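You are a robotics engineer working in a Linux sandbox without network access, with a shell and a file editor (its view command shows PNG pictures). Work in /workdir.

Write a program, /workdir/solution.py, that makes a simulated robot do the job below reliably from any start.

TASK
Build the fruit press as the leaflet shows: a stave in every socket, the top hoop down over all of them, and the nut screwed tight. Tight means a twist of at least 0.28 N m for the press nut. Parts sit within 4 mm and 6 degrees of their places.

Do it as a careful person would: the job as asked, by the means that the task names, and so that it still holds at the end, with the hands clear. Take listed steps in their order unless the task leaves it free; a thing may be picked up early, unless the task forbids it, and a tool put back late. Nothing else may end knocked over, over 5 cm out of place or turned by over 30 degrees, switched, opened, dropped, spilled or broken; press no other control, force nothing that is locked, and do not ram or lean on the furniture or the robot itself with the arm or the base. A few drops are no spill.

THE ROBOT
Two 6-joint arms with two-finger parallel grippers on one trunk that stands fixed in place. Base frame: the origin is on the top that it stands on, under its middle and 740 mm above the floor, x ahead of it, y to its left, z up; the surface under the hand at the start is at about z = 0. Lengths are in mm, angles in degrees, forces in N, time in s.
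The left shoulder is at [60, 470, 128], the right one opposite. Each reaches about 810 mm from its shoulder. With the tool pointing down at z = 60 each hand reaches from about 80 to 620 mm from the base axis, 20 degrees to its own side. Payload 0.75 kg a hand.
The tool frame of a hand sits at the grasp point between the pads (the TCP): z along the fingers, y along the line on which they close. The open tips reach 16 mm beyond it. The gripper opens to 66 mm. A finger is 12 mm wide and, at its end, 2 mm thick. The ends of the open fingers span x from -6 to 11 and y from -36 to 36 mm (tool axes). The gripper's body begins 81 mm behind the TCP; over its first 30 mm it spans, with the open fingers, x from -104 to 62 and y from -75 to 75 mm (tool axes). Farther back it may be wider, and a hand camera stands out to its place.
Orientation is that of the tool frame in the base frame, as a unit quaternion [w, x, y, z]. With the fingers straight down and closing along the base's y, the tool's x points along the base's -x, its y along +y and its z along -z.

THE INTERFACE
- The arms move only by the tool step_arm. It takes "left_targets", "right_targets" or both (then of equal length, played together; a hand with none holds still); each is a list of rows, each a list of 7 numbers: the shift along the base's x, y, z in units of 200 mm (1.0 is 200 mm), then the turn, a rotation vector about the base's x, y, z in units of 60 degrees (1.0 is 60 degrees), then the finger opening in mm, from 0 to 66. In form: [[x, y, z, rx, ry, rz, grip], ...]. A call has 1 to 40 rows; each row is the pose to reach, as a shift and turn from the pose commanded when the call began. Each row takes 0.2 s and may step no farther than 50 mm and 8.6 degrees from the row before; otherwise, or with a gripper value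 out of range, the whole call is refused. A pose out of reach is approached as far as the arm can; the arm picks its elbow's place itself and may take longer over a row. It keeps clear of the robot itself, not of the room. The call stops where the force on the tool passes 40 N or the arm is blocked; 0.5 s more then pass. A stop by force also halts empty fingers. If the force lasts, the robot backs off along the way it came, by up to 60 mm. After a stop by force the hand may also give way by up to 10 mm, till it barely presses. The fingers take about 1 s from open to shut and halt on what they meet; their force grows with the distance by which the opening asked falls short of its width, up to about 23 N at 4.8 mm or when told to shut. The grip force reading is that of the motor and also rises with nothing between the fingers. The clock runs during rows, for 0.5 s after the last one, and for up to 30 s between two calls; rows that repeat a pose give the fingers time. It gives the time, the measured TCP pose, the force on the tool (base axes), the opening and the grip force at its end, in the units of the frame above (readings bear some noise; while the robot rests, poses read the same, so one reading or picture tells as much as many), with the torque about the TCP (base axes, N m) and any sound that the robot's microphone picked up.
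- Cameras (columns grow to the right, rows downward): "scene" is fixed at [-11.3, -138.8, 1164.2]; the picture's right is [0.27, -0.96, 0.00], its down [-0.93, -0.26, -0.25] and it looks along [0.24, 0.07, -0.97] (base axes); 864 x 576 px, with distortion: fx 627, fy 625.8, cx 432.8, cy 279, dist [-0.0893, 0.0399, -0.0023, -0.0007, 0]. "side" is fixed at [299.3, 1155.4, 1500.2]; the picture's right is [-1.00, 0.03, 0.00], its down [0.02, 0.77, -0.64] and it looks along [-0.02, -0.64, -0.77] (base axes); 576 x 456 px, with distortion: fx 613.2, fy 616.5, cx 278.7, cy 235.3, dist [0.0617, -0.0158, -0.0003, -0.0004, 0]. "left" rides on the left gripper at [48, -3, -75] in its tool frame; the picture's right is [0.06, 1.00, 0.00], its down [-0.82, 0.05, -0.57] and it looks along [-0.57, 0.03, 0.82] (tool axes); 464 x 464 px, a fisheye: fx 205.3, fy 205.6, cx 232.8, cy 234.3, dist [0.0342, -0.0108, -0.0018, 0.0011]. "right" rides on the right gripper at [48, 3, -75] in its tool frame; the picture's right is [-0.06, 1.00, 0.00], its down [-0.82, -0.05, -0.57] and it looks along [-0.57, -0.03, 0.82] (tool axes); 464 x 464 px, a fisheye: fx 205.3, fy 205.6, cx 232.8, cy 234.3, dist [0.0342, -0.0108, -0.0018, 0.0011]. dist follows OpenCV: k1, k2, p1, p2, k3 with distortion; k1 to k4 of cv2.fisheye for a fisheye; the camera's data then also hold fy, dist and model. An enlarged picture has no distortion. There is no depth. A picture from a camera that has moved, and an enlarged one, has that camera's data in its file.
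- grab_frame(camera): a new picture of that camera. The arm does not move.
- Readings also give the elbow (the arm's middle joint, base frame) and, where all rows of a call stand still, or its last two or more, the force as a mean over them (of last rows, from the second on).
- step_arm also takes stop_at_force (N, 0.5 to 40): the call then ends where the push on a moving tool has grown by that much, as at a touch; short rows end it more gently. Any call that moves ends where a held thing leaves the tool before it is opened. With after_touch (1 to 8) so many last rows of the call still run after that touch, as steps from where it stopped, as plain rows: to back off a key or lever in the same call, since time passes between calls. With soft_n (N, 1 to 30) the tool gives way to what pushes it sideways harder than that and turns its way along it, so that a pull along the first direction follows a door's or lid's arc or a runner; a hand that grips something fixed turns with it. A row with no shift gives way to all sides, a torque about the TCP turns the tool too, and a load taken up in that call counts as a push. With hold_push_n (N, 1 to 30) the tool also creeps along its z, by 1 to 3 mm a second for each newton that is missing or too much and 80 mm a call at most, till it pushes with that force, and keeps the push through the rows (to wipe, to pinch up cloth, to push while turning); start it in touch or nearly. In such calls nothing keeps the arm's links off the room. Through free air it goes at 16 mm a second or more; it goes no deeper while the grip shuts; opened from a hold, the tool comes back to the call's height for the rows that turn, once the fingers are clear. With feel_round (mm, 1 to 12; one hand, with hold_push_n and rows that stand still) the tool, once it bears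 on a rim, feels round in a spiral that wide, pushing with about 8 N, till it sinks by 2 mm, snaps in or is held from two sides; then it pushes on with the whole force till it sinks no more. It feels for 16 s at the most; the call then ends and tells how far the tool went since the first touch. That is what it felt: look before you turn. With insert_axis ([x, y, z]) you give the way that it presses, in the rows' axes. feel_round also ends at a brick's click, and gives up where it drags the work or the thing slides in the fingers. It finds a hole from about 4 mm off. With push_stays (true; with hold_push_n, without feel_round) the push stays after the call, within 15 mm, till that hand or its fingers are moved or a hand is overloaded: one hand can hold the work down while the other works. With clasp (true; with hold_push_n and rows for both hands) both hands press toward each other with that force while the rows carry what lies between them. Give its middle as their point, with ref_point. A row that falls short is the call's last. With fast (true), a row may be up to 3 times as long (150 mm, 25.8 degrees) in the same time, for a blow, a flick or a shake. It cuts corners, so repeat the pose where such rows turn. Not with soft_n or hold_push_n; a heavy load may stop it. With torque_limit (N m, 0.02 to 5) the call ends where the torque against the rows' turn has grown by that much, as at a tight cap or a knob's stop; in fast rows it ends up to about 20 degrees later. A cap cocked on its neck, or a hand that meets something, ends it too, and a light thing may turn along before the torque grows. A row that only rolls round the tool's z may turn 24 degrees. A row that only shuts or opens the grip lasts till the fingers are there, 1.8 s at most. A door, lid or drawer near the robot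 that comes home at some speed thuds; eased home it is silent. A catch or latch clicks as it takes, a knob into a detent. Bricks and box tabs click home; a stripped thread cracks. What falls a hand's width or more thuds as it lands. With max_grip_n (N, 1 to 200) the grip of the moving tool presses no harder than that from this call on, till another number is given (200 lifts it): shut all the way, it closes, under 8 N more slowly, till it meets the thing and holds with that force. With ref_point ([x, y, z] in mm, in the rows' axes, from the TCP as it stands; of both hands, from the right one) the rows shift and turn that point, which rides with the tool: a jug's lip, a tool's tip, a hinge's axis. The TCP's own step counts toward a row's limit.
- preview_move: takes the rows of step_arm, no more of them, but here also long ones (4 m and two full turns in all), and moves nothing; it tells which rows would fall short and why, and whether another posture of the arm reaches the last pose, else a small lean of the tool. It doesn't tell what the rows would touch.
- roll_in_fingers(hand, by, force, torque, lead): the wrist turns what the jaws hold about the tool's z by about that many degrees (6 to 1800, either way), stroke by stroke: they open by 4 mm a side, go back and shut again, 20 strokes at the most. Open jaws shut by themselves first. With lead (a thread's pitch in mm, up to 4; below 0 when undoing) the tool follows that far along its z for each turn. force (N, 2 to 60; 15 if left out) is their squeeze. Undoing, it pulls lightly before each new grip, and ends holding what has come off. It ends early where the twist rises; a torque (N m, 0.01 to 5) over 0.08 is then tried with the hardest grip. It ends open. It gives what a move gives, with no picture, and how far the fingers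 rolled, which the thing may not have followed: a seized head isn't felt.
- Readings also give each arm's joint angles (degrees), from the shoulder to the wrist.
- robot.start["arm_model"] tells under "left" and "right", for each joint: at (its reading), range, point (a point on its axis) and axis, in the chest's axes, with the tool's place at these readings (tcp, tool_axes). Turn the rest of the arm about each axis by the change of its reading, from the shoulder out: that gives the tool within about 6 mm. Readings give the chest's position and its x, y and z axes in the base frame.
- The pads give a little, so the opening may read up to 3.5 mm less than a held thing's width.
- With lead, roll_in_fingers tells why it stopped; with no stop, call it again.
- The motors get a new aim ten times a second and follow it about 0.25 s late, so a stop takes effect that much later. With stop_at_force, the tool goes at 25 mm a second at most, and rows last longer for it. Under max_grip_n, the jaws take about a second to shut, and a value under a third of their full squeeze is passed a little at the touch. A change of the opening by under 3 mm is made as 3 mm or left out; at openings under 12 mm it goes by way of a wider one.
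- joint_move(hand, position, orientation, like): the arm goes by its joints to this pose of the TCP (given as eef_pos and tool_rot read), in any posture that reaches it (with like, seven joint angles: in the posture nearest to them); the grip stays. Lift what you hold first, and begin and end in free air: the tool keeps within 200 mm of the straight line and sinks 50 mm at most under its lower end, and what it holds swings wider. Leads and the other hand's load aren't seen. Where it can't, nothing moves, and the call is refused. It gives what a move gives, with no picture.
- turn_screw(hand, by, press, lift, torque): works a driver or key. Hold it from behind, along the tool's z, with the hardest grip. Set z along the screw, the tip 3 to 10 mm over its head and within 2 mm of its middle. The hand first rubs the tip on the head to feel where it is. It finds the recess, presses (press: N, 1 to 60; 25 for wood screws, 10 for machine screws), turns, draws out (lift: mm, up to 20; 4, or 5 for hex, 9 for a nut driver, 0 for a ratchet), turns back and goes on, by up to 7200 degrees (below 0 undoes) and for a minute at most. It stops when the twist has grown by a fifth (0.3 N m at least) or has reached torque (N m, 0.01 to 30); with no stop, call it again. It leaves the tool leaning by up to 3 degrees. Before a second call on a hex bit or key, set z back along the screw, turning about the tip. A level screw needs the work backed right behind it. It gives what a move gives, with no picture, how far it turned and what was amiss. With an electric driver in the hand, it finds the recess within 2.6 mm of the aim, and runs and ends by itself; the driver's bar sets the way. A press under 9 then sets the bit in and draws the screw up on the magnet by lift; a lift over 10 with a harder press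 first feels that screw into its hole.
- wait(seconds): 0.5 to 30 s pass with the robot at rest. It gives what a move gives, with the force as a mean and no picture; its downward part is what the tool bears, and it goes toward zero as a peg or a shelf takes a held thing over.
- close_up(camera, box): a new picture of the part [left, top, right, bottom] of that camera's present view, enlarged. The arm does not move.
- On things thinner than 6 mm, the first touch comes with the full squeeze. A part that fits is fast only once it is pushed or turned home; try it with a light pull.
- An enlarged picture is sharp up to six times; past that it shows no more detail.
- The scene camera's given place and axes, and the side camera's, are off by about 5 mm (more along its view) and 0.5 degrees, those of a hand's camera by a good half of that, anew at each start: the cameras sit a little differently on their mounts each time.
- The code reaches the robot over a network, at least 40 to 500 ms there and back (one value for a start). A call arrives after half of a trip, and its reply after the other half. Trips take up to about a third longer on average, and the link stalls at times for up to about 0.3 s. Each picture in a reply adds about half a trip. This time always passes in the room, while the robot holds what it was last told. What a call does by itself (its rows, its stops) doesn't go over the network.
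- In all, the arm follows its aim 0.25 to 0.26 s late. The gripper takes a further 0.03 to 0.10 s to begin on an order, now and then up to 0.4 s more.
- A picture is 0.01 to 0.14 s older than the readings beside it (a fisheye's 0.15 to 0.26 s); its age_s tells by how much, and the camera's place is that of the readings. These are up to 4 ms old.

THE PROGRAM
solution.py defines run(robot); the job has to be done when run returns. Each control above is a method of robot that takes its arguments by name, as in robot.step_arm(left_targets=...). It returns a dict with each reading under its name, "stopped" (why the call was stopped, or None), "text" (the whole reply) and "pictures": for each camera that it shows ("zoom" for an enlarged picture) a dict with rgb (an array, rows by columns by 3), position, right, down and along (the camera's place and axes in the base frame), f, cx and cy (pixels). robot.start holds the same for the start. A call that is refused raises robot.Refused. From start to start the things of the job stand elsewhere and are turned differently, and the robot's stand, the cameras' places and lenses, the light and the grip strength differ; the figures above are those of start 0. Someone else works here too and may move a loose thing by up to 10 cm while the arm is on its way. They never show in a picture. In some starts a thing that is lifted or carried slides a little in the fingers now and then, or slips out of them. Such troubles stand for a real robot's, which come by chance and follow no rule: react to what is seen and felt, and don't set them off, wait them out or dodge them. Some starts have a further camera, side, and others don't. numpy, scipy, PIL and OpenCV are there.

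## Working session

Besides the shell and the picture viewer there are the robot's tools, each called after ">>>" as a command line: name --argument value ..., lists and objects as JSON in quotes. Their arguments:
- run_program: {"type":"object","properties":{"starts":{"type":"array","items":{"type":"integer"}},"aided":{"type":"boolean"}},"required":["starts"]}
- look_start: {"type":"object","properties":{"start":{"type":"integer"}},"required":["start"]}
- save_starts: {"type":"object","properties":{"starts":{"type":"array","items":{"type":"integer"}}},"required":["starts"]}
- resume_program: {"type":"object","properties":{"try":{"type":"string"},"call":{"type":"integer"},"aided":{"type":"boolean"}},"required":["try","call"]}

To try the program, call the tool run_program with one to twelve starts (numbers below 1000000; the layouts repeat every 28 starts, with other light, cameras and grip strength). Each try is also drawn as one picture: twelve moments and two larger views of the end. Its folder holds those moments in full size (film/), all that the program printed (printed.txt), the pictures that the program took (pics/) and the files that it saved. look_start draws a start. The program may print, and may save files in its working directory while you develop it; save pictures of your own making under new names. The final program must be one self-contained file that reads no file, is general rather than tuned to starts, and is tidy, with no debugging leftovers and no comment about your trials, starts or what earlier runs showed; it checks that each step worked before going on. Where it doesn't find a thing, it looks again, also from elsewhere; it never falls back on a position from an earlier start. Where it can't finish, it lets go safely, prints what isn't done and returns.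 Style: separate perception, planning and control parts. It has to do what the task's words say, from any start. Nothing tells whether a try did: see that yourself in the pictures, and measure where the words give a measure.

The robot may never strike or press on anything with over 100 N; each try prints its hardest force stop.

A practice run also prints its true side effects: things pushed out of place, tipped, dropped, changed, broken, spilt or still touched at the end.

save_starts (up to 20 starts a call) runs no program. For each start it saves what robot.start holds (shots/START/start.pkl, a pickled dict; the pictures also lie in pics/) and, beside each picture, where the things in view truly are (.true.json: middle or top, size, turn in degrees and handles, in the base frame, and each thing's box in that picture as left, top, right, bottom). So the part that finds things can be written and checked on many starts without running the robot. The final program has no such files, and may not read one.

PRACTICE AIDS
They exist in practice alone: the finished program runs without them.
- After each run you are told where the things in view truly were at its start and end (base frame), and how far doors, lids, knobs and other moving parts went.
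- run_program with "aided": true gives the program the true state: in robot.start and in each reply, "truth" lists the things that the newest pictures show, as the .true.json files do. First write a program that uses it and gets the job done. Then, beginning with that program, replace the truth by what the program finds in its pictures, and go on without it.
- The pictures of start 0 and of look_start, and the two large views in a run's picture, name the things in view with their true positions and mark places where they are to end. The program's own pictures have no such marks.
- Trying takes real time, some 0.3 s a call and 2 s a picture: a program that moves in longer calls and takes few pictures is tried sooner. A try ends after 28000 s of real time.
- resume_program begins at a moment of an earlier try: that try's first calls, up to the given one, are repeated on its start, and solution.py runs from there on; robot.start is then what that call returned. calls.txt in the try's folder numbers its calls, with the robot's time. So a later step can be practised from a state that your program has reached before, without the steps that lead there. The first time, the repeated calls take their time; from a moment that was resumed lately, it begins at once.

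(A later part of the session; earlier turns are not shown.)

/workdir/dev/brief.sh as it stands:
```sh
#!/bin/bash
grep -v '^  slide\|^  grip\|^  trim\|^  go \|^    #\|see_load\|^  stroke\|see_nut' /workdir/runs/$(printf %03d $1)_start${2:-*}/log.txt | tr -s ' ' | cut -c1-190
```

View /workdir/runs/035_start45/film.png

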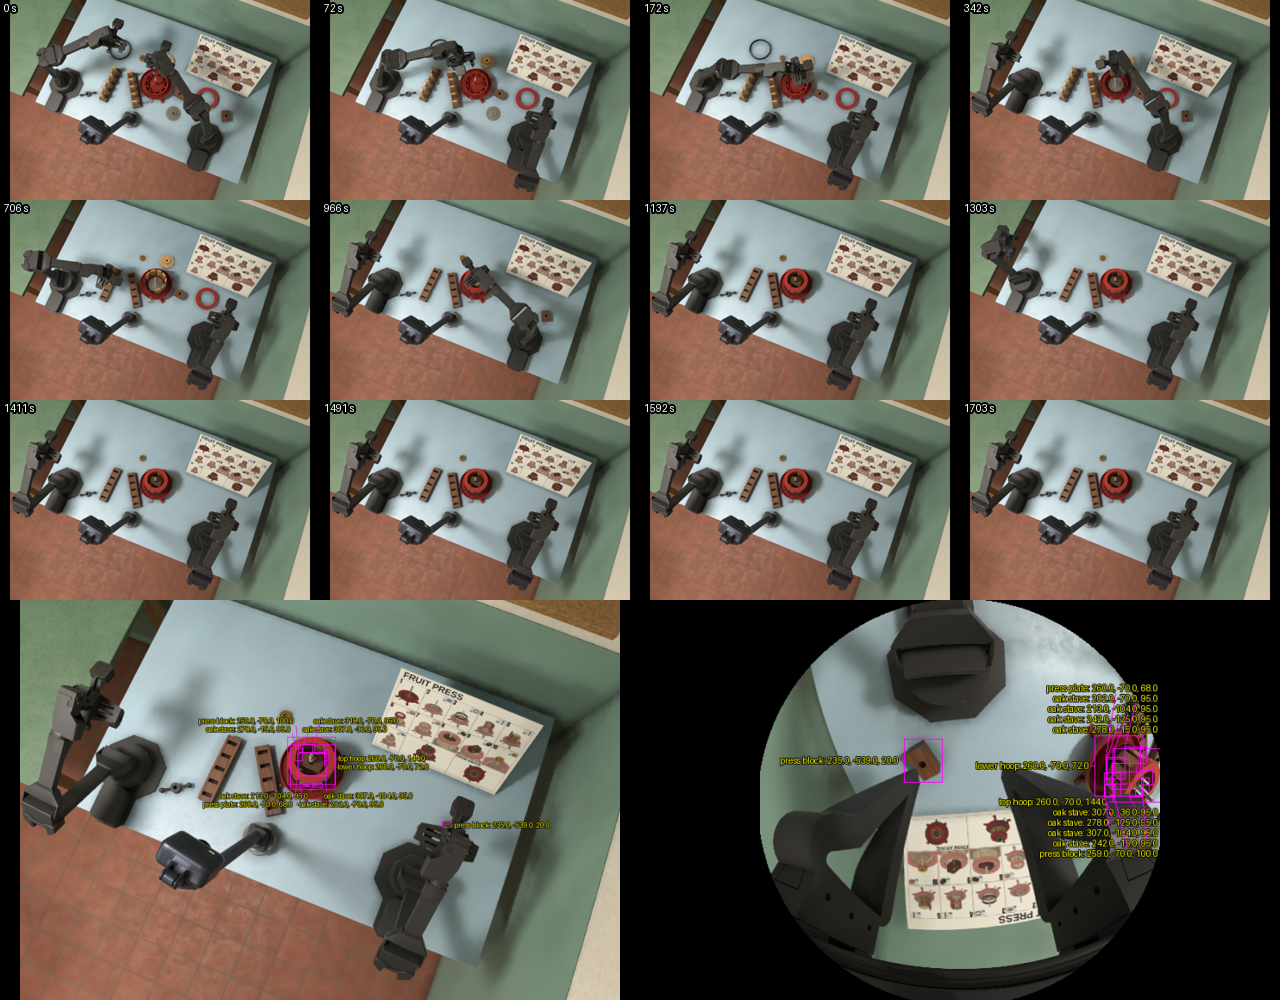

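```bash
cd /workdir; awk '/MOVE stave/{c++} c>=10' runs/035_start80/log.txt | tr -s ' ' | cut -c1-170 | head -150; dev/brief.sh 35 80 | grep -n "MOVE\|SETBACK\|FOUND\|!" | head -70
```

```text
MOVE stave left grasp 4 cost 1.9 drop 0 from [422.1 275.6 6.4] to [-57.6 -0. 40. ] (0.4s)
 go l [107.9 143.2 168.4] lean 9.9 w25.9 c347 t644 +1 
 grip l [108. 143.1 168.8] lean 9.9 w25.9 c348 t645 +1 
 #174 other 0.86 n392 [ 0.1 0. 0.1 -0.2 0.3 0.4]
 #175 STAVE 0.33 n67 [ 0.5 1. -0. -1. -2.8 2.5]
 #176 STAVE 0.55 n124 [ -0.6 -0. -0.6 2.5 12.8 -23.5]
SETBACK the stave has moved c351 persist/advance/take/approach/close_in
 go l [-169.7 337.7 278.9] lean 4.5 w25.9 c352 t652 +1 
 #177 TOP_HOOP 0.99 n385 [ 0.3 0.6 0. -0. -0. -4.1]
 #178 PLATE 0.96 n408 [ 0.3 0.4 0. -0. 0. -6.1]
 #179 BLOCK 0.88 n221 [-0.2 0.6 -0. 0.1 0. -7.9]
 #180 BLOCK 0.77 n192 [ 0.9 0.7 -0. 0. -0. -4.9]
 #181 NUT 0.70 n140 [ 0.3 -0.2 1.6 -2.2 0.4 5.2]
 #182 WASHER 0.97 n157 [ 0.2 0.3 -0. -0.1 -0.1 -1.3]
CHECKPOINT call 359
MOVE stave left grasp 5 cost 3.3 drop 0 from [465.8 265.8 6.7] to [-57.6 -0. 40. ] (0.3s)
 go l [151.7 132.6 168.6] lean 19.8 w25.9 c360 t662 +1 
 grip l [151.3 132.2 169.4] lean 19.8 w25.9 c361 t663 +1 
 #183 other 0.81 n366 [-0.1 -0. 0.1 0.2 0.5 -0.9]
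 #184 STAVE 0.88 n162 [ 0.2 0.1 -0.1 0.3 0.1 0.6]
 slide l [153.1 131.2 141.6] lean 20.0 w25.9 c364 t666 +1 [ 0.3 0.3 0.4 -0.2 3.3 -2.5]
 slide l [152.8 133.1 119. ] lean 19.9 w25.9 c365 t667 +1 [0.1 0.1 0. 0.1 1.3 0. ]
 #185 STAVE 0.96 n172 [-0. 0. 0. -0. 0.1 -0.5]
 trim l [153.1 134.1 117.5] lean 19.7 w25.9 c367 t669 +1 [-0.1 0.1 0.1 -0.2 0.4 -0.9]
 grip l [152.8 134.7 117.1] lean 19.5 w8.9 c368 t670 +1 
 slide l [149.9 136.4 38.4] lean 0.7 w8.9 c369 t672 +1 [-0.1 -0.3 -0. 2.1 -0.8 -0.7]
 #186 STAVE 0.95 n158 [-0.5 -0.4 0. -0.1 -0.5 0.1]
 see_load l [150.5 135.2 38.4] lean 0.1 w8.9 c370 t672 +1 [ 0.5 0.2 -0.1 -0.5 0.5 0.8]
 go l [-56.1 0.3 89.5] lean 0.2 w8.9 c371 t681 +1 
 #187 STAVE 0.99 n149 [-0. -0. -0.1 -0.3 0.1 -0. ]
 see_load l [-58. 1.1 122.2] lean 0.1 w8.9 c373 t683 +2 [ 0.4 0.1 0. -0.5 0.6 0.8]
 #188 other 0.80 n679 [-0.5 -0.2 -0.2 0.7 -0.3 0.8]
 slide l [-59.4 0.6 85.6] lean 0.2 w8.9 c375 t686 +1 [-0.1 -0.2 0. 1.4 -0.4 -0.6]
 slide l [-57.6 -0.8 67. ] lean 0.7 w8.9 c376 t688 +1 [-0.1 -0.3 0.2 0.1 0. 0.5]
 trim l [-57.6 -0.8 67. ] lean 0.7 w8.9 c376 t688 +0 [-0.1 -0.3 0.2 0.7 -0.1 0.5]
 peck=True l [-59.2 1.9 48.1] lean 1.7 w8.9 c377 t690 +2 
 slide l [-57.8 1. 40.8] lean 0.2 w8.9 c378 t692 +1 [-0.1 -0.2 -0. -0.1 -0.8 -2.3]
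 grip l [-57.9 2.1 152.1] lean 19.5 w17.8 c379 t693 +1 
 slide l [-58.3 2.7 176.7] lean 19.5 w17.8 c380 t695 +1 [-0. -0.3 -0.1 0.5 -0.6 -0.6]
 #189 STAVE 0.98 n159 [ 0.6 0.5 -0.1 -0.5 1.2 1.2]
 MISFIT stave 0.26 [ -0.7 0.9 179.9 0.5 -1.2 1.2]
CHECKPOINT call 381
MOVE stave left grasp 5 cost 3.4 drop 2.5 from [424.7 289.2 -17.7] to [-46.6 -33.9 40. ] (0.3s)
 go l [111.3 157.1 140.7] lean 20.6 w17.8 c382 t702 +1 
 grip l [111.2 157.2 140.6] lean 20.6 w25.9 c383 t704 +1 
 #190 other 0.90 n360 [-0.2 0.3 0.1 -1.2 1. 0.4]
 #191 STAVE 0.36 n61 [ 0.7 0.3 0.7 -0.2 -5.3 4.4]
 #192 STAVE 0.57 n130 [ -2.3 0.2 1.1 1.2 -0.9 -26.3]
SETBACK the stave has moved c386 persist/advance/take/approach/close_in
 go l [-170.1 336.6 283. ] lean 3.9 w25.9 c387 t711 +1 
 #193 TOP_HOOP 0.99 n385 [ 0.3 0.6 0. -0. -0. -4. ]
 #194 PLATE 0.96 n405 [ 0.3 0.5 0. -0. 0. -6.1]
 #195 BLOCK 0.90 n225 [-0.2 0.6 -0. 0.1 0. -8. ]
 #196 BLOCK 0.77 n190 [ 0.8 0.7 -0. 0. -0. -4.7]
 #197 NUT 0.74 n144 [ 0.1 -0. 3. -1.9 1.4 3.4]
 #198 WASHER 0.96 n157 [ 0.2 0.3 0. -0.1 -0.1 -1.3]
CHECKPOINT call 394
MOVE stave left grasp 2 cost 3.5 drop 0 from [424.5 289.4 -43.9] to [-46.6 -33.9 40. ] (0.3s)
 go l [111.6 160.7 116.2] lean 7.0 w25.9 c395 t720 +1 
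 grip l [111.3 160.9 116.5] lean 7.1 w25.9 c396 t721 +1 
 #199 other 0.86 n237 [ 0.2 -0.2 -0.1 -0.4 -0.6 0.3]
 #200 STAVE 0.58 n121 [ 0.9 -0.1 -0.7 -1.2 -4.5 0.4]
 #201 STAVE 0.70 n142 [ 4.6 1. -1.5 -4.1 -3.2 -12. ]
 slide l [108.5 144.5 77.5] lean 11.2 w25.9 c400 t725 +1 [ 0.3 0.2 -0. -0.8 0.4 -1.9]
 slide l [108.7 144.3 55.9] lean 11.7 w25.9 c401 t727 +1 [-0.2 0. -0.1 -0.9 0.5 -0.3]
 #202 STAVE 0.57 n113 [ 0.3 -0.4 0.8 0.8 1.6 0.9]
 #203 STAVE 0.87 n146 [-1.7 -0.3 1. -1.1 -6.2 -8.8]
SETBACK the fingers did not get to the stave c403 persist/advance/take/approach/close_in
 go l [-169.4 336.4 281.4] lean 4.3 w25.9 c404 t735 +1 
 #204 TOP_HOOP 0.99 n386 [ 0.3 0.6 0. 0. -0. -4.1]
 #205 PLATE 0.96 n407 [ 0.3 0.5 0. -0. 0. -6.1]
 #206 BLOCK 0.90 n224 [-0.2 0.6 -0. 0.1 0. -7.9]
 #207 BLOCK 0.79 n196 [ 0.9 0.6 -0. 0.1 -0. -5. ]
 #208 NUT 0.72 n143 [ 0.1 -0.2 -0.8 -3.1 0.5 -1.2]
 #209 WASHER 0.98 n160 [ 0.2 0.3 -0. -0.1 -0.1 -1.4]
CHECKPOINT call 411
MOVE stave left grasp 9 cost 10.4 drop 12.5 from [419.2 279.5 -64.2] to [-46.6 -33.9 40. ] (3.0s)
 go l [106.2 147.2 100.3] lean 18.9 w25.9 c412 t747 +1 
 grip l [105.9 146.5 100.4] lean 18.8 w43.7 c413 t748 +1 
 #210 other 0.71 n134 [-0.1 -0. -0. -0.9 -0.1 1.5]
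 #211 other 0.71 n133 [-0.2 -0.1 -0. -0.8 -0.1 1.8]
 #212 STAVE 0.77 n114 [ 0.1 -0.6 -0.8 -7.6 0.3 3. ]
 slide l [ 97. 147.4 77.4] lean 19.6 w43.7 c417 t750 +1 [ 0.2 -0.1 -0.1 0.2 0.1 -0.6]
 slide l [ 96.6 146.6 56.9] lean 19.9 w43.7 c418 t752 +1 [ 0.2 0.1 -0.2 0.5 0.7 -0.1]
 #213 STAVE 0.72 n105 [-0. 0. 0.3 0.1 -0.4 -3.9]
 #214 STAVE 0.69 n101 [-0.1 -0.3 0.3 -5. 0.7 -4. ]
 trim l [ 96.9 146.3 50.8] lean 19.6 w43.7 c421 t754 +1 [ 0. -0.1 0.3 0.4 0.6 0.1]
 grip l [ 97.2 146. 51. ] lean 19.8 w0.0 c422 t756 +1 
 grip l [ 97.1 145.3 51. ] lean 19.9 w44.3 c423 t757 +1 
SETBACK the stave was missed c423 fill/persist/advance/take/grab
 go l [-169.2 336.5 281.9] lean 3.7 w44.3 c424 t762 +1 
 #215 TOP_HOOP 0.99 n386 [ 0.3 0.6 0. -0. -0. -4.1]
 #216 PLATE 0.96 n407 [ 0.3 0.4 0. 0. 0. -6.2]
 #217 BLOCK 0.89 n222 [-0.2 0.6 -0. 0.1 0. -8. ]
 #218 BLOCK 0.78 n193 [ 0.9 0.7 -0. 0.1 -0. -4.9]
 #219 NUT 0.74 n149 [-0. -0.2 1.6 -0.9 0.9 3. ]
 #220 WASHER 0.98 n160 [ 0.3 0.3 -0. -0. -0. -1.5]
CHECKPOINT call 431
SETBACK no arm can bring a stave to its place c431 fill/persist/advance/next_move/next_move
 #221 TOP_HOOP 0.99 n386 [ 0.3 0.6 0. -0. -0. -4.1]
 #222 PLATE 0.96 n409 [ 0.3 0.5 0. -0. 0. -6.1]
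 #223 BLOCK 0.89 n223 [-0.2 0.6 -0. 0. 0. -7.8]
 #224 BLOCK 0.79 n195 [ 0.8 0.7 -0. -0. 0. -4.6]
 #225 NUT 0.72 n143 [ 0.1 -0.1 0.1 -2.5 0.8 -0.4]
 #226 WASHER 0.96 n156 [ 0.2 0.2 -0. -0.1 -0.2 -1.2]
CHECKPOINT call 438
SETBACK no arm can bring a stave to its place c438 fill/persist/advance/next_move/next_move
 #227 TOP_HOOP 0.99 n386 [ 0.3 0.6 0. -0. -0. -4.1]
 #228 PLATE 0.97 n412 [ 0.3 0.4 0. 0.1 0. -6.3]
 #229 BLOCK 0.89 n222 [-0.2 0.6 -0. 0.1 0. -8. ]
 #230 BLOCK 0.79 n195 [ 0.8 0.7 -0. -0. -0. -4.7]
 #231 NUT 0.74 n143 [-0.3 0. 1.2 -2.2 1.9 -1.6]
 #232 WASHER 0.98 n159 [ 0.2 0.3 -0. -0.1 -0.2 -1.1]
CHECKPOINT call 445
SETBACK no arm can bring a stave to its place c445 fill/persist/advance/next_move/next_move
 #233 TOP_HOOP 0.99 n386 [ 0.3 0.6 0. -0. -0. -4.1]
 #234 PLATE 0.96 n408 [ 0.3 0.4 0. 0. 0. -6.1]
 #235 BLOCK 0.88 n221 [-0.2 0.5 -0. 0.1 0. -7.9]
 #236 BLOCK 0.81 n200 [ 0.8 0.7 0. 0. -0. -4.9]
 #237 NUT 0.72 n141 [-0. 0. 1.7 -2.2 1.3 2.7]
 #238 WASHER 0.97 n157 [ 0.2 0.3 0. -0.1 -0.1 -1.4]
SETBACK the stave could not be fitted c452 run/run/build/fill/fill
END calls 452 clock 762 cpu 181
2: FOUND press [313.8 132.2 0. ] yaw 0 lean 0
4: FOUND rack [380.1 387.7 0. ] yaw 3 lean 0
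6: FOUND rack [415. 271.8 0. ] yaw 167 lean 0
8: FOUND leaflet [ 544.2 -196.2 0. ] yaw -2 lean 0
10: FOUND top hoop [ 392.5 -270.1 0. ] yaw 0 lean 0
12: FOUND lower hoop [403.6 632.3 0. ] yaw 0 lean 0
14: FOUND press plate [445.1 5.7 0. ] yaw 0 lean 0
16: FOUND strainer disc [244. -85.1 0. ] yaw 0 lean 0
18: FOUND press block [130.7 88.9 0. ] yaw 28 lean 0
20: FOUND press block [ 156.2 -216.4 0. ] yaw 27 lean 0
23: FOUND washer [180. 429.8 0. ] yaw 0 lean 0
27: FOUND press nut [108. 409.6 0. ] yaw 58 lean 0
29:MOVE strainer disc left grasp 2 cost 4.5 drop 66 from [244. -85.1 0. ] to [ 0. 0. 40.] (2.3s)
33:MOVE lower hoop left grasp 3 cost 5.9 drop 5 from [403.6 632.3 0. ] to [ 0. 0. 62.] (4.2s)
34: ! step_arm stopped in row 8 (left hand): the held thing left the tool; the commanded pose is now the measured one | left joints allow a turn about the tool's z of: [70.0, -270.0] stopped in
35:SETBACK the left arm was stopped: stopped in row 8 (left hand): the held thing left the tool; the commanded pose is now the measured one c93 take/slide/follow/follow/follow
39:MOVE lower hoop left grasp 8 cost 6.2 drop 5 from [409.4 640.4 2.7] to [ 0. 0. 62.] (4.7s)
40:SETBACK the lower hoop has moved c116 persist/advance/take/approach/close_in
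42:MOVE lower hoop left grasp 3 cost 7.8 drop 5 from [381.3 726.3 0.7] to [ 0. 0. 62.] (4.1s)
46:MOVE stave left grasp 3 cost 2.3 drop 0 from [327.1 291.4 6. ] to [ 46.6 -33.9 40. ] (1.4s)
50:MOVE stave left grasp 3 cost 2.4 drop 0 from [290.2 383.3 6. ] to [ 17.8 -54.8 40. ] (1.3s)
54:MOVE stave left grasp 3 cost 2.0 drop 0 from [342. 389.5 10.7] to [57.6 -0. 40. ] (1.2s)
58:MOVE stave left grasp 3 cost 1.8 drop 0 from [377.5 285.7 6.9] to [17.8 54.8 40. ] (0.8s)
62:MOVE stave left grasp 3 cost 1.8 drop 0 from [386. 391.3 9. ] to [46.6 33.9 40. ] (0.8s)
66:MOVE stave left grasp 3 cost 2.3 drop 0 from [422.3 276.2 8.8] to [-17.8 54.8 40. ] (0.7s)
72:MOVE stave left grasp 3 cost 2.3 drop 0 from [430.5 395.3 8.3] to [-46.6 33.9 40. ] (0.5s)
76:MOVE stave left grasp 3 cost 2.1 drop 0 from [474.4 398.6 7.5] to [-17.8 -54.8 40. ] (0.5s)
80:MOVE stave left grasp 3 cost 1.9 drop 0 from [466.2 267.1 8.4] to [-57.6 -0. 40. ] (0.4s)
81:SETBACK the rack has moved c338 fill/persist/advance/take/approach
83:MOVE stave left grasp 4 cost 1.9 drop 0 from [422.1 275.6 6.4] to [-57.6 -0. 40. ] (0.4s)
84:SETBACK the stave has moved c351 persist/advance/take/approach/close_in
86:MOVE stave left grasp 5 cost 3.3 drop 0 from [465.8 265.8 6.7] to [-57.6 -0. 40. ] (0.3s)
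90:MOVE stave left grasp 5 cost 3.4 drop 2.5 from [424.7 289.2 -17.7] to [-46.6 -33.9 40. ] (0.3s)
91:SETBACK the stave has moved c386 persist/advance/take/approach/close_in
93:MOVE stave left grasp 2 cost 3.5 drop 0 from [424.5 289.4 -43.9] to [-46.6 -33.9 40. ] (0.3s)
94:SETBACK the fingers did not get to the stave c403 persist/advance/take/approach/close_in
96:MOVE stave left grasp 9 cost 10.4 drop 12.5 from [419.2 279.5 -64.2] to [-46.6 -33.9 40. ] (3.0s)
97:SETBACK the stave was missed c423 fill/persist/advance/take/grab
99:SETBACK no arm can bring a stave to its place c431 fill/persist/advance/next_move/next_move
101:SETBACK no arm can bring a stave to its place c438 fill/persist/advance/next_move/next_move
103:SETBACK no arm can bring a stave to its place c445 fill/persist/advance/next_move/next_move
104:SETBACK the stave could not be fitted c452 run/run/build/fill/fill
```

View /workdir/runs/035_start80/film.png

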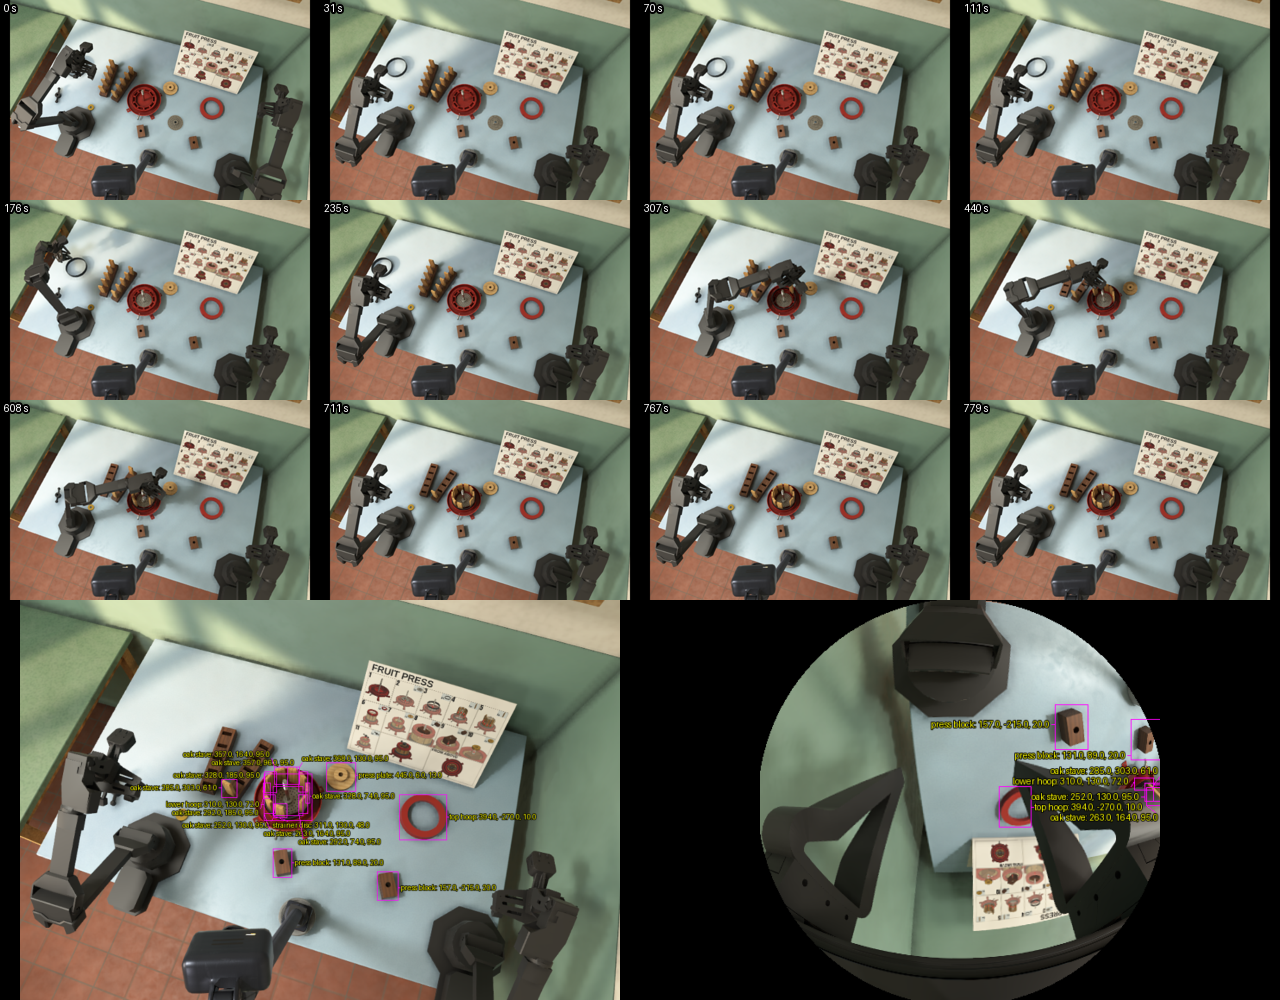

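```bash
cd /workdir; head -52 runs/035_start80/log.txt | tr -s ' ' | cut -c1-190; echo; for f in runs/029_*/log.txt runs/030_*/log.txt runs/035_*/log.txt; do awk -v f=$(basename $(dirname $f)) '/FOUND/{split(p,a," "); if (a[3]<0.9) print f, a[2],a[3],a[4], $0} /^    #/{p=$0}' $f | tr -s ' '; done | cut -c1-130
```

```text
 go l [136.8 469.8 272.1] lean 4.2 w65.9 c2 t4 +2 
 go r [ 135.7 -470.2 272.2] lean 4.2 w65.9 c4 t7 +2 
 #0 other 0.88 n172 [-0. -0. -0. -8.4 12.1 -6.5]
 #1 candidates press [(313, 132, 0), (290, 168, 21), (299, 235, 11), (302, 69, 7), (360, 144, 36)] 1.3s
 #2 RIMS 0.97 n598 [ 0.1 -0. -0. 0.9 -0.1 -4.3]
 #3 PRESS 0.94 n823 [ 0. -0. 0.1 0. 0. -0.1]
 FOUND press [313.8 132.2 0. ] yaw 0 lean 0
 #4 candidates rack [(381, 389, 3), (415, 272, 167), (381, 312, 129), (303, 360, 6), (336, 265, 167)] 0.9s
 #5 RACK 0.96 n631 [ 0.1 0.1 0.1 -0.8 -1.1 0.6]
 FOUND rack [380.1 387.7 0. ] yaw 3 lean 0
 #6 candidates rack [(415, 272, 167), (283, 301, 167), (336, 265, 167), (684, -319, 28), (446, -14, 160)] 1.2s
 #7 RACK 0.72 n473 [ 0.1 0.2 0. -0. -0.2 -1.9]
 FOUND rack [415. 271.8 0. ] yaw 167 lean 0
 #8 candidates leaflet [(545, -195, -2), (536, -334, -2), (454, 502, 0), (453, 215, 0), (543, -74, -2)] 1.0s
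 #9 LEAFLET 0.99 n141 [ 0. 0.5 0.2 -1. -1.1 -0.7]
 FOUND leaflet [ 544.2 -196.2 0. ] yaw -2 lean 0
 #10 candidates top hoop [(392, -269, 0)] 0.3s
 #11 TOP_HOOP 0.99 n387 [ 0.2 0.4 0. -0. -0.9 -1.1]
 FOUND top hoop [ 392.5 -270.1 0. ] yaw 0 lean 0
 #12 candidates lower hoop [(403, 631, 0), (170, -582, 0), (203, -621, 0)] 0.6s
 #13 LOWER_HOOP 0.98 n461 [ 0.4 0.2 -0. 0.6 1.3 -4.1]
 FOUND lower hoop [403.6 632.3 0. ] yaw 0 lean 0
 #14 candidates press plate [(444, 6, 0), (451, -1, 0), (428, 26, 0), (437, -19, 0), (240, -84, 0)] 1.5s
 #15 PLATE 0.97 n409 [ 0.4 0.3 -0. 0.9 -0.6 -3.9]
 FOUND press plate [445.1 5.7 0. ] yaw 0 lean 0
 #16 candidates strainer disc [(243, -84, 0), (150, -592, 0), (230, -99, 0), (347, -647, 0)] 1.1s
 #17 STRAINER 0.93 n359 [ 0.3 0.3 -0. 0.5 -0.8 -4. ]
 FOUND strainer disc [244. -85.1 0. ] yaw 0 lean 0
 #18 candidates press block [(130, 89, 28), (156, -215, 27), (748, -295, 87), (133, 65, 28), (162, -234, 25)] 1.4s
 #19 BLOCK 0.89 n223 [-0.5 0.4 0.4 0.3 -0.3 -6.1]
 FOUND press block [130.7 88.9 0. ] yaw 28 lean 0
 #20 candidates press block [(156, -215, 27), (748, -295, 87), (162, -234, 25)] 1.2s
 #21 BLOCK 0.79 n195 [ 0.7 0.6 -0.7 0.2 -0.9 -3.7]
 FOUND press block [ 156.2 -216.4 0. ] yaw 27 lean 0
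 #22 candidates press nut [] 1.0s
 #23 candidates washer [(180, 430, 0), (180, 429, 0), (121, -581, 0), (120, -579, 0), (155, -601, 0)] 1.0s
 #24 WASHER 0.98 n159 [ 0.3 0.2 -0. -0.3 -0.5 -0.9]
 FOUND washer [180. 429.8 0. ] yaw 0 lean 0
 grip l [-177.8 337. 270.6] lean 3.9 w44.0 c17 t30 +1 
 #25 other 1.00 n58 [-0. 0. 0.1 0.1 -2.2 -0.4]
 grip l [-177.7 336.4 270.7] lean 3.9 w65.9 c19 t31 +1 
 go l [-36.8 38.2 248.5] lean 14.5 w65.9 c20 t36 +1 
 #26 RIMS 0.92 n550 [ 1.3 -1. -0. 0. 2.4 -9.1]
 #27 PRESS 0.90 n750 [ 0. 0. -0.5 -0.1 -0. 0.1]
 #28 RIMS 0.92 n547 [ 1.3 -1. 0. 1.6 -0.9 -9.1]
 #29 PRESS 0.90 n752 [-0. -0. 0.9 -0.1 -0. 0.1]
 go l [-81.1 34.2 249.2] lean 23.3 w65.9 c22 t42 +1 
 #30 RIMS 0.91 n547 [-0.3 -0.3 0. 2.9 -0.4 0.8]
 #31 PRESS 0.91 n759 [-0. -0. -1. 0. 0. 0.]
 #32 RIMS 0.91 n545 [-0.3 -0.3 0. -0.4 1.2 0.8]
 #33 PRESS 0.91 n760 [-0. -0. -1. -0. -0. 0.]
 go l [-85.2 110.6 249.1] lean 34.7 w65.9 c24 t48 +1 

029_start33 STRAINER 0.87 n338 FOUND strainer disc [ 131. -171.2 0. ] yaw 0 lean 0
029_start33 BLOCK 0.88 n223 FOUND press block [ 203.4 -288.8 0. ] yaw 151 lean 0
029_start33 BLOCK 0.81 n202 FOUND press block [ 42.3 -302.5 0. ] yaw 124 lean 0
029_start39 RACK 0.89 n591 FOUND rack [406.7 133.9 0. ] yaw 8 lean 0
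029_start39 BLOCK 0.89 n221 FOUND press block [112. -9.3 0. ] yaw 68 lean 0
029_start44 LEAFLET 0.79 n112 FOUND leaflet [ 543.3 -119. 0. ] yaw -0 lean 0
029_start46 STRAINER 0.86 n343 FOUND strainer disc [138. 24.7 0. ] yaw 0 lean 0
029_start50 STRAINER 0.84 n327 FOUND strainer disc [ 285.8 -195.1 0. ] yaw 0 lean 0
029_start50 BLOCK 0.87 n217 FOUND press block [ 95.3 -325. 0. ] yaw 66 lean 0
029_start50 BLOCK 0.86 n118 FOUND press block [435.3 32.6 0. ] yaw 90 lean 0
029_start50 NUT 0.88 n248 FOUND press nut [172.8 353.4 0. ] yaw 166 lean 0
029_start50 BLOCK 0.88 n198 FOUND press block [455.6 -49.5 0. ] yaw 102 lean 0
029_start51 STRAINER 0.87 n342 FOUND strainer disc [ 251.3 -216.9 0. ] yaw -0 lean 0
029_start51 BLOCK 0.84 n211 FOUND press block [ 122.1 -139. 0. ] yaw 70 lean 0
029_start52 STRAINER 0.89 n356 FOUND strainer disc [244.3 -85.3 0. ] yaw -0 lean 0
029_start52 BLOCK 0.83 n207 FOUND press block [130.8 88.9 0. ] yaw 28 lean 0
029_start52 NUT 0.72 n206 FOUND press nut [209. 710.9 0. ] yaw 121 lean 0
029_start52 NUT 0.67 n194 FOUND press nut [179.5 651.2 0. ] yaw 112 lean 0
029_start55 STRAINER 0.88 n340 FOUND strainer disc [ 124.5 -113.7 0. ] yaw 0 lean 0
029_start55 BLOCK 0.88 n219 FOUND press block [ 286.5 -122.3 0. ] yaw 47 lean 0
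030_start28 STRAINER 0.88 n337 FOUND strainer disc [ 151.5 -291.4 0. ] yaw 0 lean 0
030_start30 RACK 0.87 n608 FOUND rack [336. 242. 0.] yaw 9 lean 0
030_start30 WASHER 0.89 n154 FOUND washer [ 10. 152.9 0. ] yaw 0 lean 0
030_start35 STRAINER 0.88 n333 FOUND strainer disc [521.8 -45.1 0. ] yaw -0 lean 0
030_start35 BLOCK 0.84 n212 FOUND press block [ 95.9 -275.9 0. ] yaw 135 lean 0
030_start35 BLOCK 0.81 n204 FOUND press block [ 194.4 -368.8 0. ] yaw 133 lean 0
030_start36 RACK 0.88 n592 FOUND rack [268.7 99.6 0. ] yaw 178 lean 0
030_start36 RACK 0.68 n453 FOUND rack [293.3 180.8 0. ] yaw 180 lean 0
030_start36 STRAINER 0.84 n320 FOUND strainer disc [ 353.7 -225.2 0. ] yaw 0 lean 0
030_start36 BLOCK 0.79 n200 FOUND press block [ 197.5 -327.9 0. ] yaw 127 lean 0
030_start36 BLOCK 0.87 n218 FOUND press block [ 385.4 -353.9 0. ] yaw 52 lean 0
030_start40 STRAINER 0.85 n329 FOUND strainer disc [ 147.2 -308.6 0. ] yaw 0 lean 0
030_start40 BLOCK 0.87 n216 FOUND press block [135.8 -86.6 0. ] yaw 14 lean 0
030_start42 BLOCK 0.88 n195 FOUND press block [ 194.5 -377.8 0. ] yaw 48 lean 0
030_start42 BLOCK 0.87 n216 FOUND press block [ 218.1 -288.8 0. ] yaw 18 lean 0
030_start42 NUT 0.88 n250 FOUND press nut [331.7 482.5 0. ] yaw 126 lean 0
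030_start43 RACK 0.89 n618 FOUND rack [252.1 170.4 0. ] yaw 4 lean 0
030_start43 NUT 0.89 n251 FOUND press nut [481.5 177.1 0. ] yaw 103 lean 0
035_start45 BLOCK 0.65 n97 FOUND press block [129.4 629.9 0. ] yaw 180 lean 0
035_start45 BLOCK 0.55 n112 FOUND press block [129. 629.8 0. ] yaw 0 lean 0
035_start45 BLOCK 0.58 n101 FOUND press block [129.2 630.2 0. ] yaw 180 lean 0
035_start45 BLOCK 0.60 n104 FOUND press block [129. 629.8 0. ] yaw 180 lean 0
035_start45 BLOCK 0.61 n106 FOUND press block [129.3 630.1 0. ] yaw 180 lean 0
035_start47 STRAINER 0.85 n328 FOUND strainer disc [ 206.9 -181.7 0. ] yaw -0 lean 0
035_start47 BLOCK 0.83 n182 FOUND press block [ 98.9 -42.8 0. ] yaw 134 lean 0
035_start47 NUT 0.89 n252 FOUND press nut [242.2 532.6 0. ] yaw 112 lean 0
035_start49 RACK 0.86 n576 FOUND rack [354.4 189.8 0. ] yaw 175 lean 0
035_start49 STRAINER 0.74 n303 FOUND strainer disc [ 100.3 -154. 0. ] yaw 0 lean 0
035_start49 BLOCK 0.84 n212 FOUND press block [ 139.4 -275.2 0. ] yaw 143 lean 0
035_start49 NUT 0.87 n224 FOUND press nut [242.4 547. 0. ] yaw 168 lean 0
035_start53 STRAINER 0.85 n329 FOUND strainer disc [ 219.5 -126.3 0. ] yaw -0 lean 0
035_start54 PRESS 0.88 n785 FOUND press [311.8 -68.9 0. ] yaw 0 lean 0
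035_start54 STRAINER 0.89 n446 FOUND strainer disc [ 105.1 -104.9 0. ] yaw 0 lean 0
035_start54 BLOCK 0.86 n215 FOUND press block [ 230. -428.1 0. ] yaw 125 lean 0
035_start54 BLOCK 0.85 n212 FOUND press block [ 97.8 -285.6 0. ] yaw 126 lean 0
035_start58 RACK 0.88 n621 FOUND rack [337.2 240.8 0. ] yaw 9 lean 0
035_start58 BLOCK 0.88 n218 FOUND press block [ 237.2 -214.7 0. ] yaw 174 lean 0
035_start80 RACK 0.72 n473 FOUND rack [415. 271.8 0. ] yaw 167 lean 0
035_start80 BLOCK 0.89 n223 FOUND press block [130.7 88.9 0. ] yaw 28 lean 0
035_start80 BLOCK 0.79 n195 FOUND press block [ 156.2 -216.4 0. ] yaw 27 lean 0
035_start80 NUT 0.62 n121 FOUND press nut [108. 409.6 0. ] yaw 58 lean 0
```

```bash
cd /workdir; cat src/40_camera.py; cat src/44_rummage.py
```

```text
# =============================================================================
# Perception: pictures and the fit of a shape to their edges
# =============================================================================

def camera_view(robot, camera):
    """A new picture of a camera."""
    return View(robot.grab_frame(camera=camera)["pictures"][camera],
                lambda box: robot.close_up(camera=camera, box=box)["pictures"]["zoom"])


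class View:
    """A picture with its lens and the pose of its camera (x right, y down, z ahead).

    zoom, if given, takes a box of the picture and gives an enlarged picture of it.
    """

    def __init__(self, picture, zoom=None):
        u, _, vt = np.linalg.svd(np.stack([picture["right"], picture["down"], picture["along"]], 1))
        self.camera = self.given = pose(picture["position"], u @ vt)
        self.image = np.asarray(picture["rgb"], np.float32)
        self.size = np.array(self.image.shape[1::-1])
        self.focal = np.array([picture["f"], picture.get("fy", picture["f"])])
        self.centre = np.array([picture["cx"], picture["cy"]])
        self.lens, self.distortion = picture.get("model"), picture.get("dist")
        self.zoom, self.screens, self.fields = zoom, [], {}

    @property
    def eye(self):
        return self.camera[:3, 3]

    def table(self):
        return table_colour(self)

    def pixels(self, points):
        local = (np.asarray(points, float) - self.eye) @ self.camera[:3, :3]
        if self.lens == "fisheye":
            off = norm(local[..., :2]) + 1e-9
            angle = np.arctan2(off, local[..., 2]).clip(0, 1.7)
            bent = angle * np.polyval(np.r_[self.distortion[::-1], 1.0], angle ** 2)
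            flat = local[..., :2] * (bent / off)[..., None]
        else:
            flat = local[..., :2] / np.maximum(local[..., 2:], 1e-3)
            if self.lens == "radial":
                k1, k2, p1, p2, k3 = self.distortion
                x, y = flat[..., 0], flat[..., 1]
                r2 = np.minimum(x * x + y * y, 2.0)
                gain = 1 + r2 * (k1 + r2 * (k2 + r2 * k3))
                flat = np.stack([x * gain + 2 * p1 * x * y + p2 * (r2 + 2 * x * x),
                                 y * gain + 2 * p2 * x * y + p1 * (r2 + 2 * y * y)], -1)
        return flat * self.focal + self.centre

    def rays(self, pixels):
        """Directions of pixels in the camera's frame, for a lens without distortion."""
        flat = (np.asarray(pixels, float) - self.centre) / self.focal
        return unit(np.concatenate([flat, np.ones_like(flat[..., :1])], -1))

    def shows(self, pixels, margin=3):
        inside = (pixels > margin).all(-1) & (pixels < self.size - 1 - margin).all(-1)
        if self.lens == "fisheye":
            inside &= norm(pixels - self.centre) < self.size[0] / 2 - 4 - margin
        return inside

    def sample(self, pixels, image=None):
        flat = np.asarray(pixels, np.float32).clip(-1e4, 1e4)
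        count = flat.size // 2
        grid = np.resize(flat, (count // 512 + 1, 512, 2))
        values = cv2.remap(self.image if image is None else image, grid, None, cv2.INTER_LINEAR, borderMode=cv2.BORDER_REPLICATE)
        return values.reshape(-1, *values.shape[2:])[:count].reshape(flat.shape[:-1] + values.shape[2:])

    def hidden(self, points, others=(), grow=1.5):
        """Which points lie behind the gripper or behind other (shape, pose) pairs."""
        hidden = np.zeros(len(points), bool)
        for shape, T in [*self.screens, *others]:
            back = inverse(T)
            hidden |= shape.hides(carry(back, points), carry(back, self.eye), grow)
        return hidden

    def box_round(self, points):
        """The box of the picture's own shape that holds the points."""
        pixels = self.pixels(points)
        low, high = np.maximum(pixels.min(0) - 8, 0), np.minimum(pixels.max(0) + 8, self.size)
        half = self.size / 2 * np.clip(((high - low) / self.size).max(), 1 / 6, 0.8)
        middle = np.clip((low + high) / 2, half, self.size - half)
        return [int(v) for v in np.r_[middle - half, middle + half]]

    def closer(self, points):
        """A new view, enlarged on the points."""
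        close = View(self.zoom(self.box_round(points)))
        close.camera, close.screens, close.table = self.camera @ inverse(self.given) @ close.given, self.screens, self.table
        return close

    def scale_at(self, point):
        """Pixels to the mm."""
        across = unit(np.cross(point - self.eye, self.camera[:3, 1]))
        return float(norm(self.pixels(point + across) - self.pixels(point)))


def visible_edges(view, shape, T, others=()):
    """The shape's edge samples that show in the view, with their pixels and normals there."""
    eye = carry(inverse(T), view.eye)
    edges = shape.edges_from(eye)
    edges = edges[~shape.hides(edges[:, 0], eye, -0.25)]
    points = carry(T, edges[:, 0])
    pixels = view.pixels(points)
    along = view.pixels(carry(T, edges[:, 0] + 0.1 * edges[:, 1])) - pixels
    normals = unit(along[:, ::-1] * [1, -1])
    darker = view.pixels(carry(T, edges[:, 0] + 0.1 * edges[:, 2])) - pixels
    normals[(darker * normals).sum(1) < 0] *= -1
    keep = view.shows(pixels) & ~view.hidden(points, others)
    return edges[keep], pixels[keep], normals[keep]


def contrast(change, brightness):
    """How strongly a change of colour shows; hue counts more than shade."""
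    shade = change.mean(-1, keepdims=True)
    return np.sqrt(shade[..., 0] ** 2 + 1.5 * ((change - shade) ** 2).sum(-1)) / (brightness + 25)


def edge_peaks(view, pixels, normals, signed, reach):
    """Places and strengths of the edges that are met along the normals."""
    offsets = np.arange(-reach - 1, reach + 1.01, 0.5)
    line = pixels[:, None] + normals[:, None] * offsets[None, :, None]
    aside = (normals[:, ::-1] * [1, -1])[:, None]
    profile = sum(view.sample(line + k * aside) for k in (-1, 0, 1)) / 3
    change = 2 * np.gradient(profile, axis=1)
    brightness = profile.mean((1, 2))[:, None]
    strength = np.where(signed[:, None], -change[..., 0] / (brightness + 25), contrast(change, brightness))
    before, here, after = strength[:, :-2], strength[:, 1:-1], strength[:, 2:]
    peak = (here >= before) & (here > after) & (here > 0.02)
    places = offsets[1:-1] + 0.25 * (before - after) / np.minimum(before - 2 * here + after, -1e-9)
    return np.where(peak, places, 0), np.where(peak, np.minimum(here, 0.4), 0)


class Fit:
    """A shape's pose, the share of its edges that agree, and the information on a step about the pivot."""

    def __init__(self, T, support=0.0, count=0, information=np.zeros((6, 6))):
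        self.pose, self.support, self.count, self.information = T, support, count, information


def fit_shape(view, shape, start, spread, reach, others=(), pivot=None, expected=None):
    """Moves the shape until its edges lie on those of the picture.

    spread gives the likely step (three turns, three shifts) from the expected
    pose, reach how many pixels off the start may be.
    """
    expected = start if expected is None else expected
    pivot = expected[:3, 3] if pivot is None else pivot
    prior = np.diag(1 / np.square(spread))
    step = step_between(expected, start, pivot)
    reaches = [reach]
    while reaches[-1] > 2.5:
        reaches.append(max(2.0, 0.5 * reaches[-1]))
    for reach in reaches + [2.0]:
        edges, pixels, normals = visible_edges(view, shape, nudged(expected, step, pivot), others)
        if len(edges) < 12:
            return Fit(start)
        places, strengths = edge_peaks(view, pixels, normals, edges[:, 2].any(1), np.ceil(reach))

        def offsets(trial):
            return ((view.pixels(carry(nudged(expected, trial, pivot), edges[:, 0])) - pixels) * normals).sum(1)

        slopes = np.stack([offsets(step + d * 0.01) * 100 for d in np.eye(6)], 1)
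        change, rows = np.zeros(6), np.arange(len(edges))
        for width in reach * np.array([0.8, 0.6, 0.45, 0.35]):
            misses = places - (slopes @ change)[:, None]
            best = (np.sqrt(strengths) * np.exp(-0.5 * (misses / (1.4 * width)) ** 2)).argmax(1)
            miss, strength = misses[rows, best], strengths[rows, best]
            weights = np.minimum(strength / 0.08, 1) / (1 + (miss / width) ** 2) ** 2 / max(1.0, width / 2) ** 2
            information = slopes.T @ (slopes * weights[:, None])
            change += np.linalg.solve(information + prior, slopes.T @ (weights * miss) - prior @ (step + change))
        step = step + change
    agree = (np.abs(miss) < 1.0) & (strength > 0.025)
    return Fit(nudged(expected, step, pivot), agree.mean(), int(agree.sum()), information)
# =============================================================================
# Perception: finding a thing that has fallen
# =============================================================================

RUMMAGE_REACH, RUMMAGE_CELL = 175.0, 2.5


def laid_flat(view, centre):
    """The table round the centre, as a camera in the view's place would show it looking straight down.

    What is screened off is left black.
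    """
    x, y, height = view.eye
    grid = table_grid(*[(value - RUMMAGE_REACH, value + RUMMAGE_REACH) for value in centre[:2]], RUMMAGE_CELL)[::-1]
    smooth = cv2.GaussianBlur(view.image, (0, 0), 0.35 * RUMMAGE_CELL * view.scale_at(centre))
    pixels = view.pixels(grid)
    seen = view.shows(pixels, 0) & ~view.hidden(grid.reshape(-1, 3)).reshape(grid.shape[:2])
    return View(dict(rgb=view.sample(pixels, smooth) * seen[..., None], position=view.eye, right=(1, 0, 0), down=(0, -1, 0), along=-UP,
                     f=height / RUMMAGE_CELL, cx=(x - grid[0, 0, 0]) / RUMMAGE_CELL, cy=(grid[0, 0, 1] - y) / RUMMAGE_CELL))


def strange_edges(view, known):
    """The edge fields of a picture, with the edges of the known (shape, pose) pairs struck out."""
    struck = np.zeros((BINS, *view.size[::-1]), np.uint8)
    for pair in known:
        _, pixels, normals = visible_edges(view, *pair, [other for other in known if other is not pair])
        x, y = pixels.round().astype(int).T
        struck[direction_bins(normals), y, x] = 1
    struck = np.array([cv2.dilate(layer, np.ones((3, 3))) for layer in struck | np.roll(struck, 1, 0) | np.roll(struck, -1, 0)])
    return np.minimum(edge_fields(view.image), np.where(struck, np.float32(0.3), np.float32(1)))


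def rests(kind):
    return [np.eye(3), UPSIDE_DOWN, *(ON_ITS_SIDES if kind.period else ())]


def settled(kind, T, eye):
    """The pose flat on the table that looks most like T from the eye."""
    ups = [R[2] * sign for R in rests(kind) for sign in (1, -1)]
    up = max((T[:3, :3] @ up for up in ups), key=lambda up: up[2])
    middle = kind.middle(T)
    T = nudged(T, np.r_[unit(np.cross(up, UP)) * np.degrees(np.arccos(min(up[2], 1))), 0, 0, 0], middle)
    return shifted(T, (middle - eye) * carry(T, kind.shape.corners)[:, 2].min() / (eye - middle)[2])


def attitudes(kind, count):
    """Random rotations of a thing, each with a height for its lowest point.  Many are nearly level, as things come to rest."""
    rng = np.random.default_rng(0)
    for i, R in zip(range(count), itertools.cycle(rests(kind))):
        if i % 3:
            yield Rotation.random(random_state=rng).as_matrix(), rng.choice([0, 0, 25, 50, 90, 140])
        else:
            yield about_z(rng.uniform(0, 360)) @ turn(rng.normal(size=3) * 5) @ R, rng.choice([0, 0, 40, 145])


def rummage(view, kind, centre, known):
    """Likely poses of a thing that lies near the centre, any way up and on anything, the likeliest first.

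    Its outline in each of many attitudes is shifted over the picture.
    """
    plan, rim = laid_flat(view, centre), int(1.6 * kind.shape.bounds[1] / RUMMAGE_CELL) + 4
    layers = np.r_[strange_edges(plan, known), [likeness(plan.image, view.table, kind.colour)]].astype(np.float32)
    layers[:, cv2.erode(plan.image[..., 0], np.ones((5, 5))) == 0] = 0.15
    layers = np.pad(layers, ((0, 0), (rim, rim), (rim, rim)), constant_values=0.15)
    middle, (columns, rows) = kind.shape.bounds[0], plan.size

    def gathered(cells):
        corners = rim + cells[:, :2].clip(-rim, rim)
        return sum(layers[layer, y:y + rows, x:x + columns] for (x, y), layer in zip(corners, cells[:, 2])) / len(cells)

    found = []
    for R, floor in attitudes(kind, 4500 if kind.period else 1800):
        height = floor - ((kind.shape.corners - middle) @ R[2]).min()
        point = plan.eye + (centre - plan.eye) * (1 - height / plan.eye[2])
        T, origin = pose(point - R @ middle, R), plan.pixels(point)
        _, pixels, normals = visible_edges(plan, kind.shape, T)
        if height > 0.6 * plan.eye[2] or len(pixels) < 12:
            continue
        outline = np.unique(np.c_[(pixels - origin).round(), direction_bins(normals)].astype(int), axis=0)
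        inside = np.c_[(plan.pixels(carry(T, kind.shape.core)) - origin).round(), np.full(len(kind.shape.core), BINS)].astype(int)
        scores = gathered(thinned(outline, 48)) * np.sqrt(gathered(thinned(inside, 12))) * len(outline) ** 0.15
        _, score, _, cell = cv2.minMaxLoc(scores)
        ray = plan.camera[:3, :3] @ plan.rays(cell)
        swivel = np.degrees(np.cross(unit(point - plan.eye), ray))
        found.append((score, nudged(T, np.r_[swivel, plan.eye + ray * (height - plan.eye[2]) / ray[2] - point], point)))
    return [T for _, T in sorted(found, key=lambda entry: -entry[0])]


def distinct(kind, poses, count):
    """The first poses that differ in attitude."""
    def is_like(A, B):
        x, _, z = np.diag(A[:3, :3].T @ B[:3, :3])
        return (abs(z) if len(kind.flips) > 1 else z) > 0.97 and (abs(x) > 0.93 or not kind.period)

    kept = []
    for T in poses:
        if len(kept) < count and not any(is_like(T, U) for U in kept):
            kept.append(T)
    return kept


def credibility(view, kind, T, known):
    """From 0 to 1: how far a thing at the pose T shows in its colour, and where no known thing of its kind accounts for that."""
    points, (warmth, greenness, (dark, light)) = carry(T, kind.shape.core), kind.colour
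    pixels = view.pixels(points)
    shown = view.shows(pixels) & ~view.hidden(points, known, -1.5)
    fresh = alike = shown * likeness(view.sample(pixels), view.table, (warmth, greenness, (dark - 0.8, light + 0.2)))
    for U in [U for shape, U in known if shape is kind.shape]:
        fresh = fresh * ~kind.shape.hides(carry(inverse(U), 2 * points - view.eye), carry(inverse(U), view.eye), 5)
    return (alike.sum() / max(shown.sum(), 1)) ** 0.75 * min(1, fresh.mean() / 0.4) ** 0.5


def lookalikes(kind, T, eye):
    """Poses that are easily taken for T from the eye: rolled about the thing's length, or tipped toward the eye."""
    middle, length = kind.middle(T), T[:3, np.ptp(kind.shape.corners, axis=0).argmax()]
    across = unit(np.cross(length, middle - eye))
    turns = [length * angle for angle in range(25, 151, 25)] + [across * angle for angle in (-15, 15)]
    return [nudged(T, np.r_[vector, 0, 0, 0], middle) for vector in turns]


def scored(view, kind, poses, depth, known):
    """(score, pose) pairs, the best first, for the fits from some poses and from those that look like them."""
    def pair(start, spread=(4, 4, 4, 4, 4, depth), odds=0.95):
        fit = measure(view, kind.shape, start, spread, known, kind.middle(start))
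        return odds * fit.support * min(1, fit.count / 100) * credibility(view, kind, fit.pose, known), fit.pose

    def ranked(pairs):
        return sorted(pairs, key=lambda pair: -pair[0])

    level = distinct(kind, [settled(kind, T, view.eye) for T in poses], 4)
    pairs = ranked([pair(T, kind.spread(T, 1, 4, 4, 3), 1.0) for T in level] + [pair(T) for T in poses])
    doubtful = distinct(kind, [T for _, T in pairs], 3) if 0.3 < pairs[0][0] < 0.85 else []
    return ranked(pairs + [pair(U) for T in doubtful for U in lookalikes(kind, T, view.eye)])


def suspects(view, kind, centre, known, starts=()):
    """For each place near the centre where a thing may lie, its (score, pose) pairs; the best place first."""
    centre, places = centre * (1, 1, 0), []
    for T in [*starts, *rummage(view.closer(centre + circle(1.2 * RUMMAGE_REACH, 0)), kind, centre, known)[:300]]:
        ray = unit(kind.middle(T) - view.eye)
        poses = next((poses for way, poses in places if norm(way - ray) * norm(centre - view.eye) < 23), None)
        if poses is None:
            places.append((ray, [T]))
        else:
            poses.append(T)
    findings = []
    for _, poses in places[:len(starts) + 4]:
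        poses = distinct(kind, poses, 10)
        close = view.closer(np.concatenate([carry(T, kind.shape.frame(15)) for T in poses[:4]]))
        findings.append(scored(close, kind, poses, 10, known))
    return sorted((pairs for pairs in findings if pairs[0][0] > 0.35), key=lambda pairs: -pairs[0][0])
```

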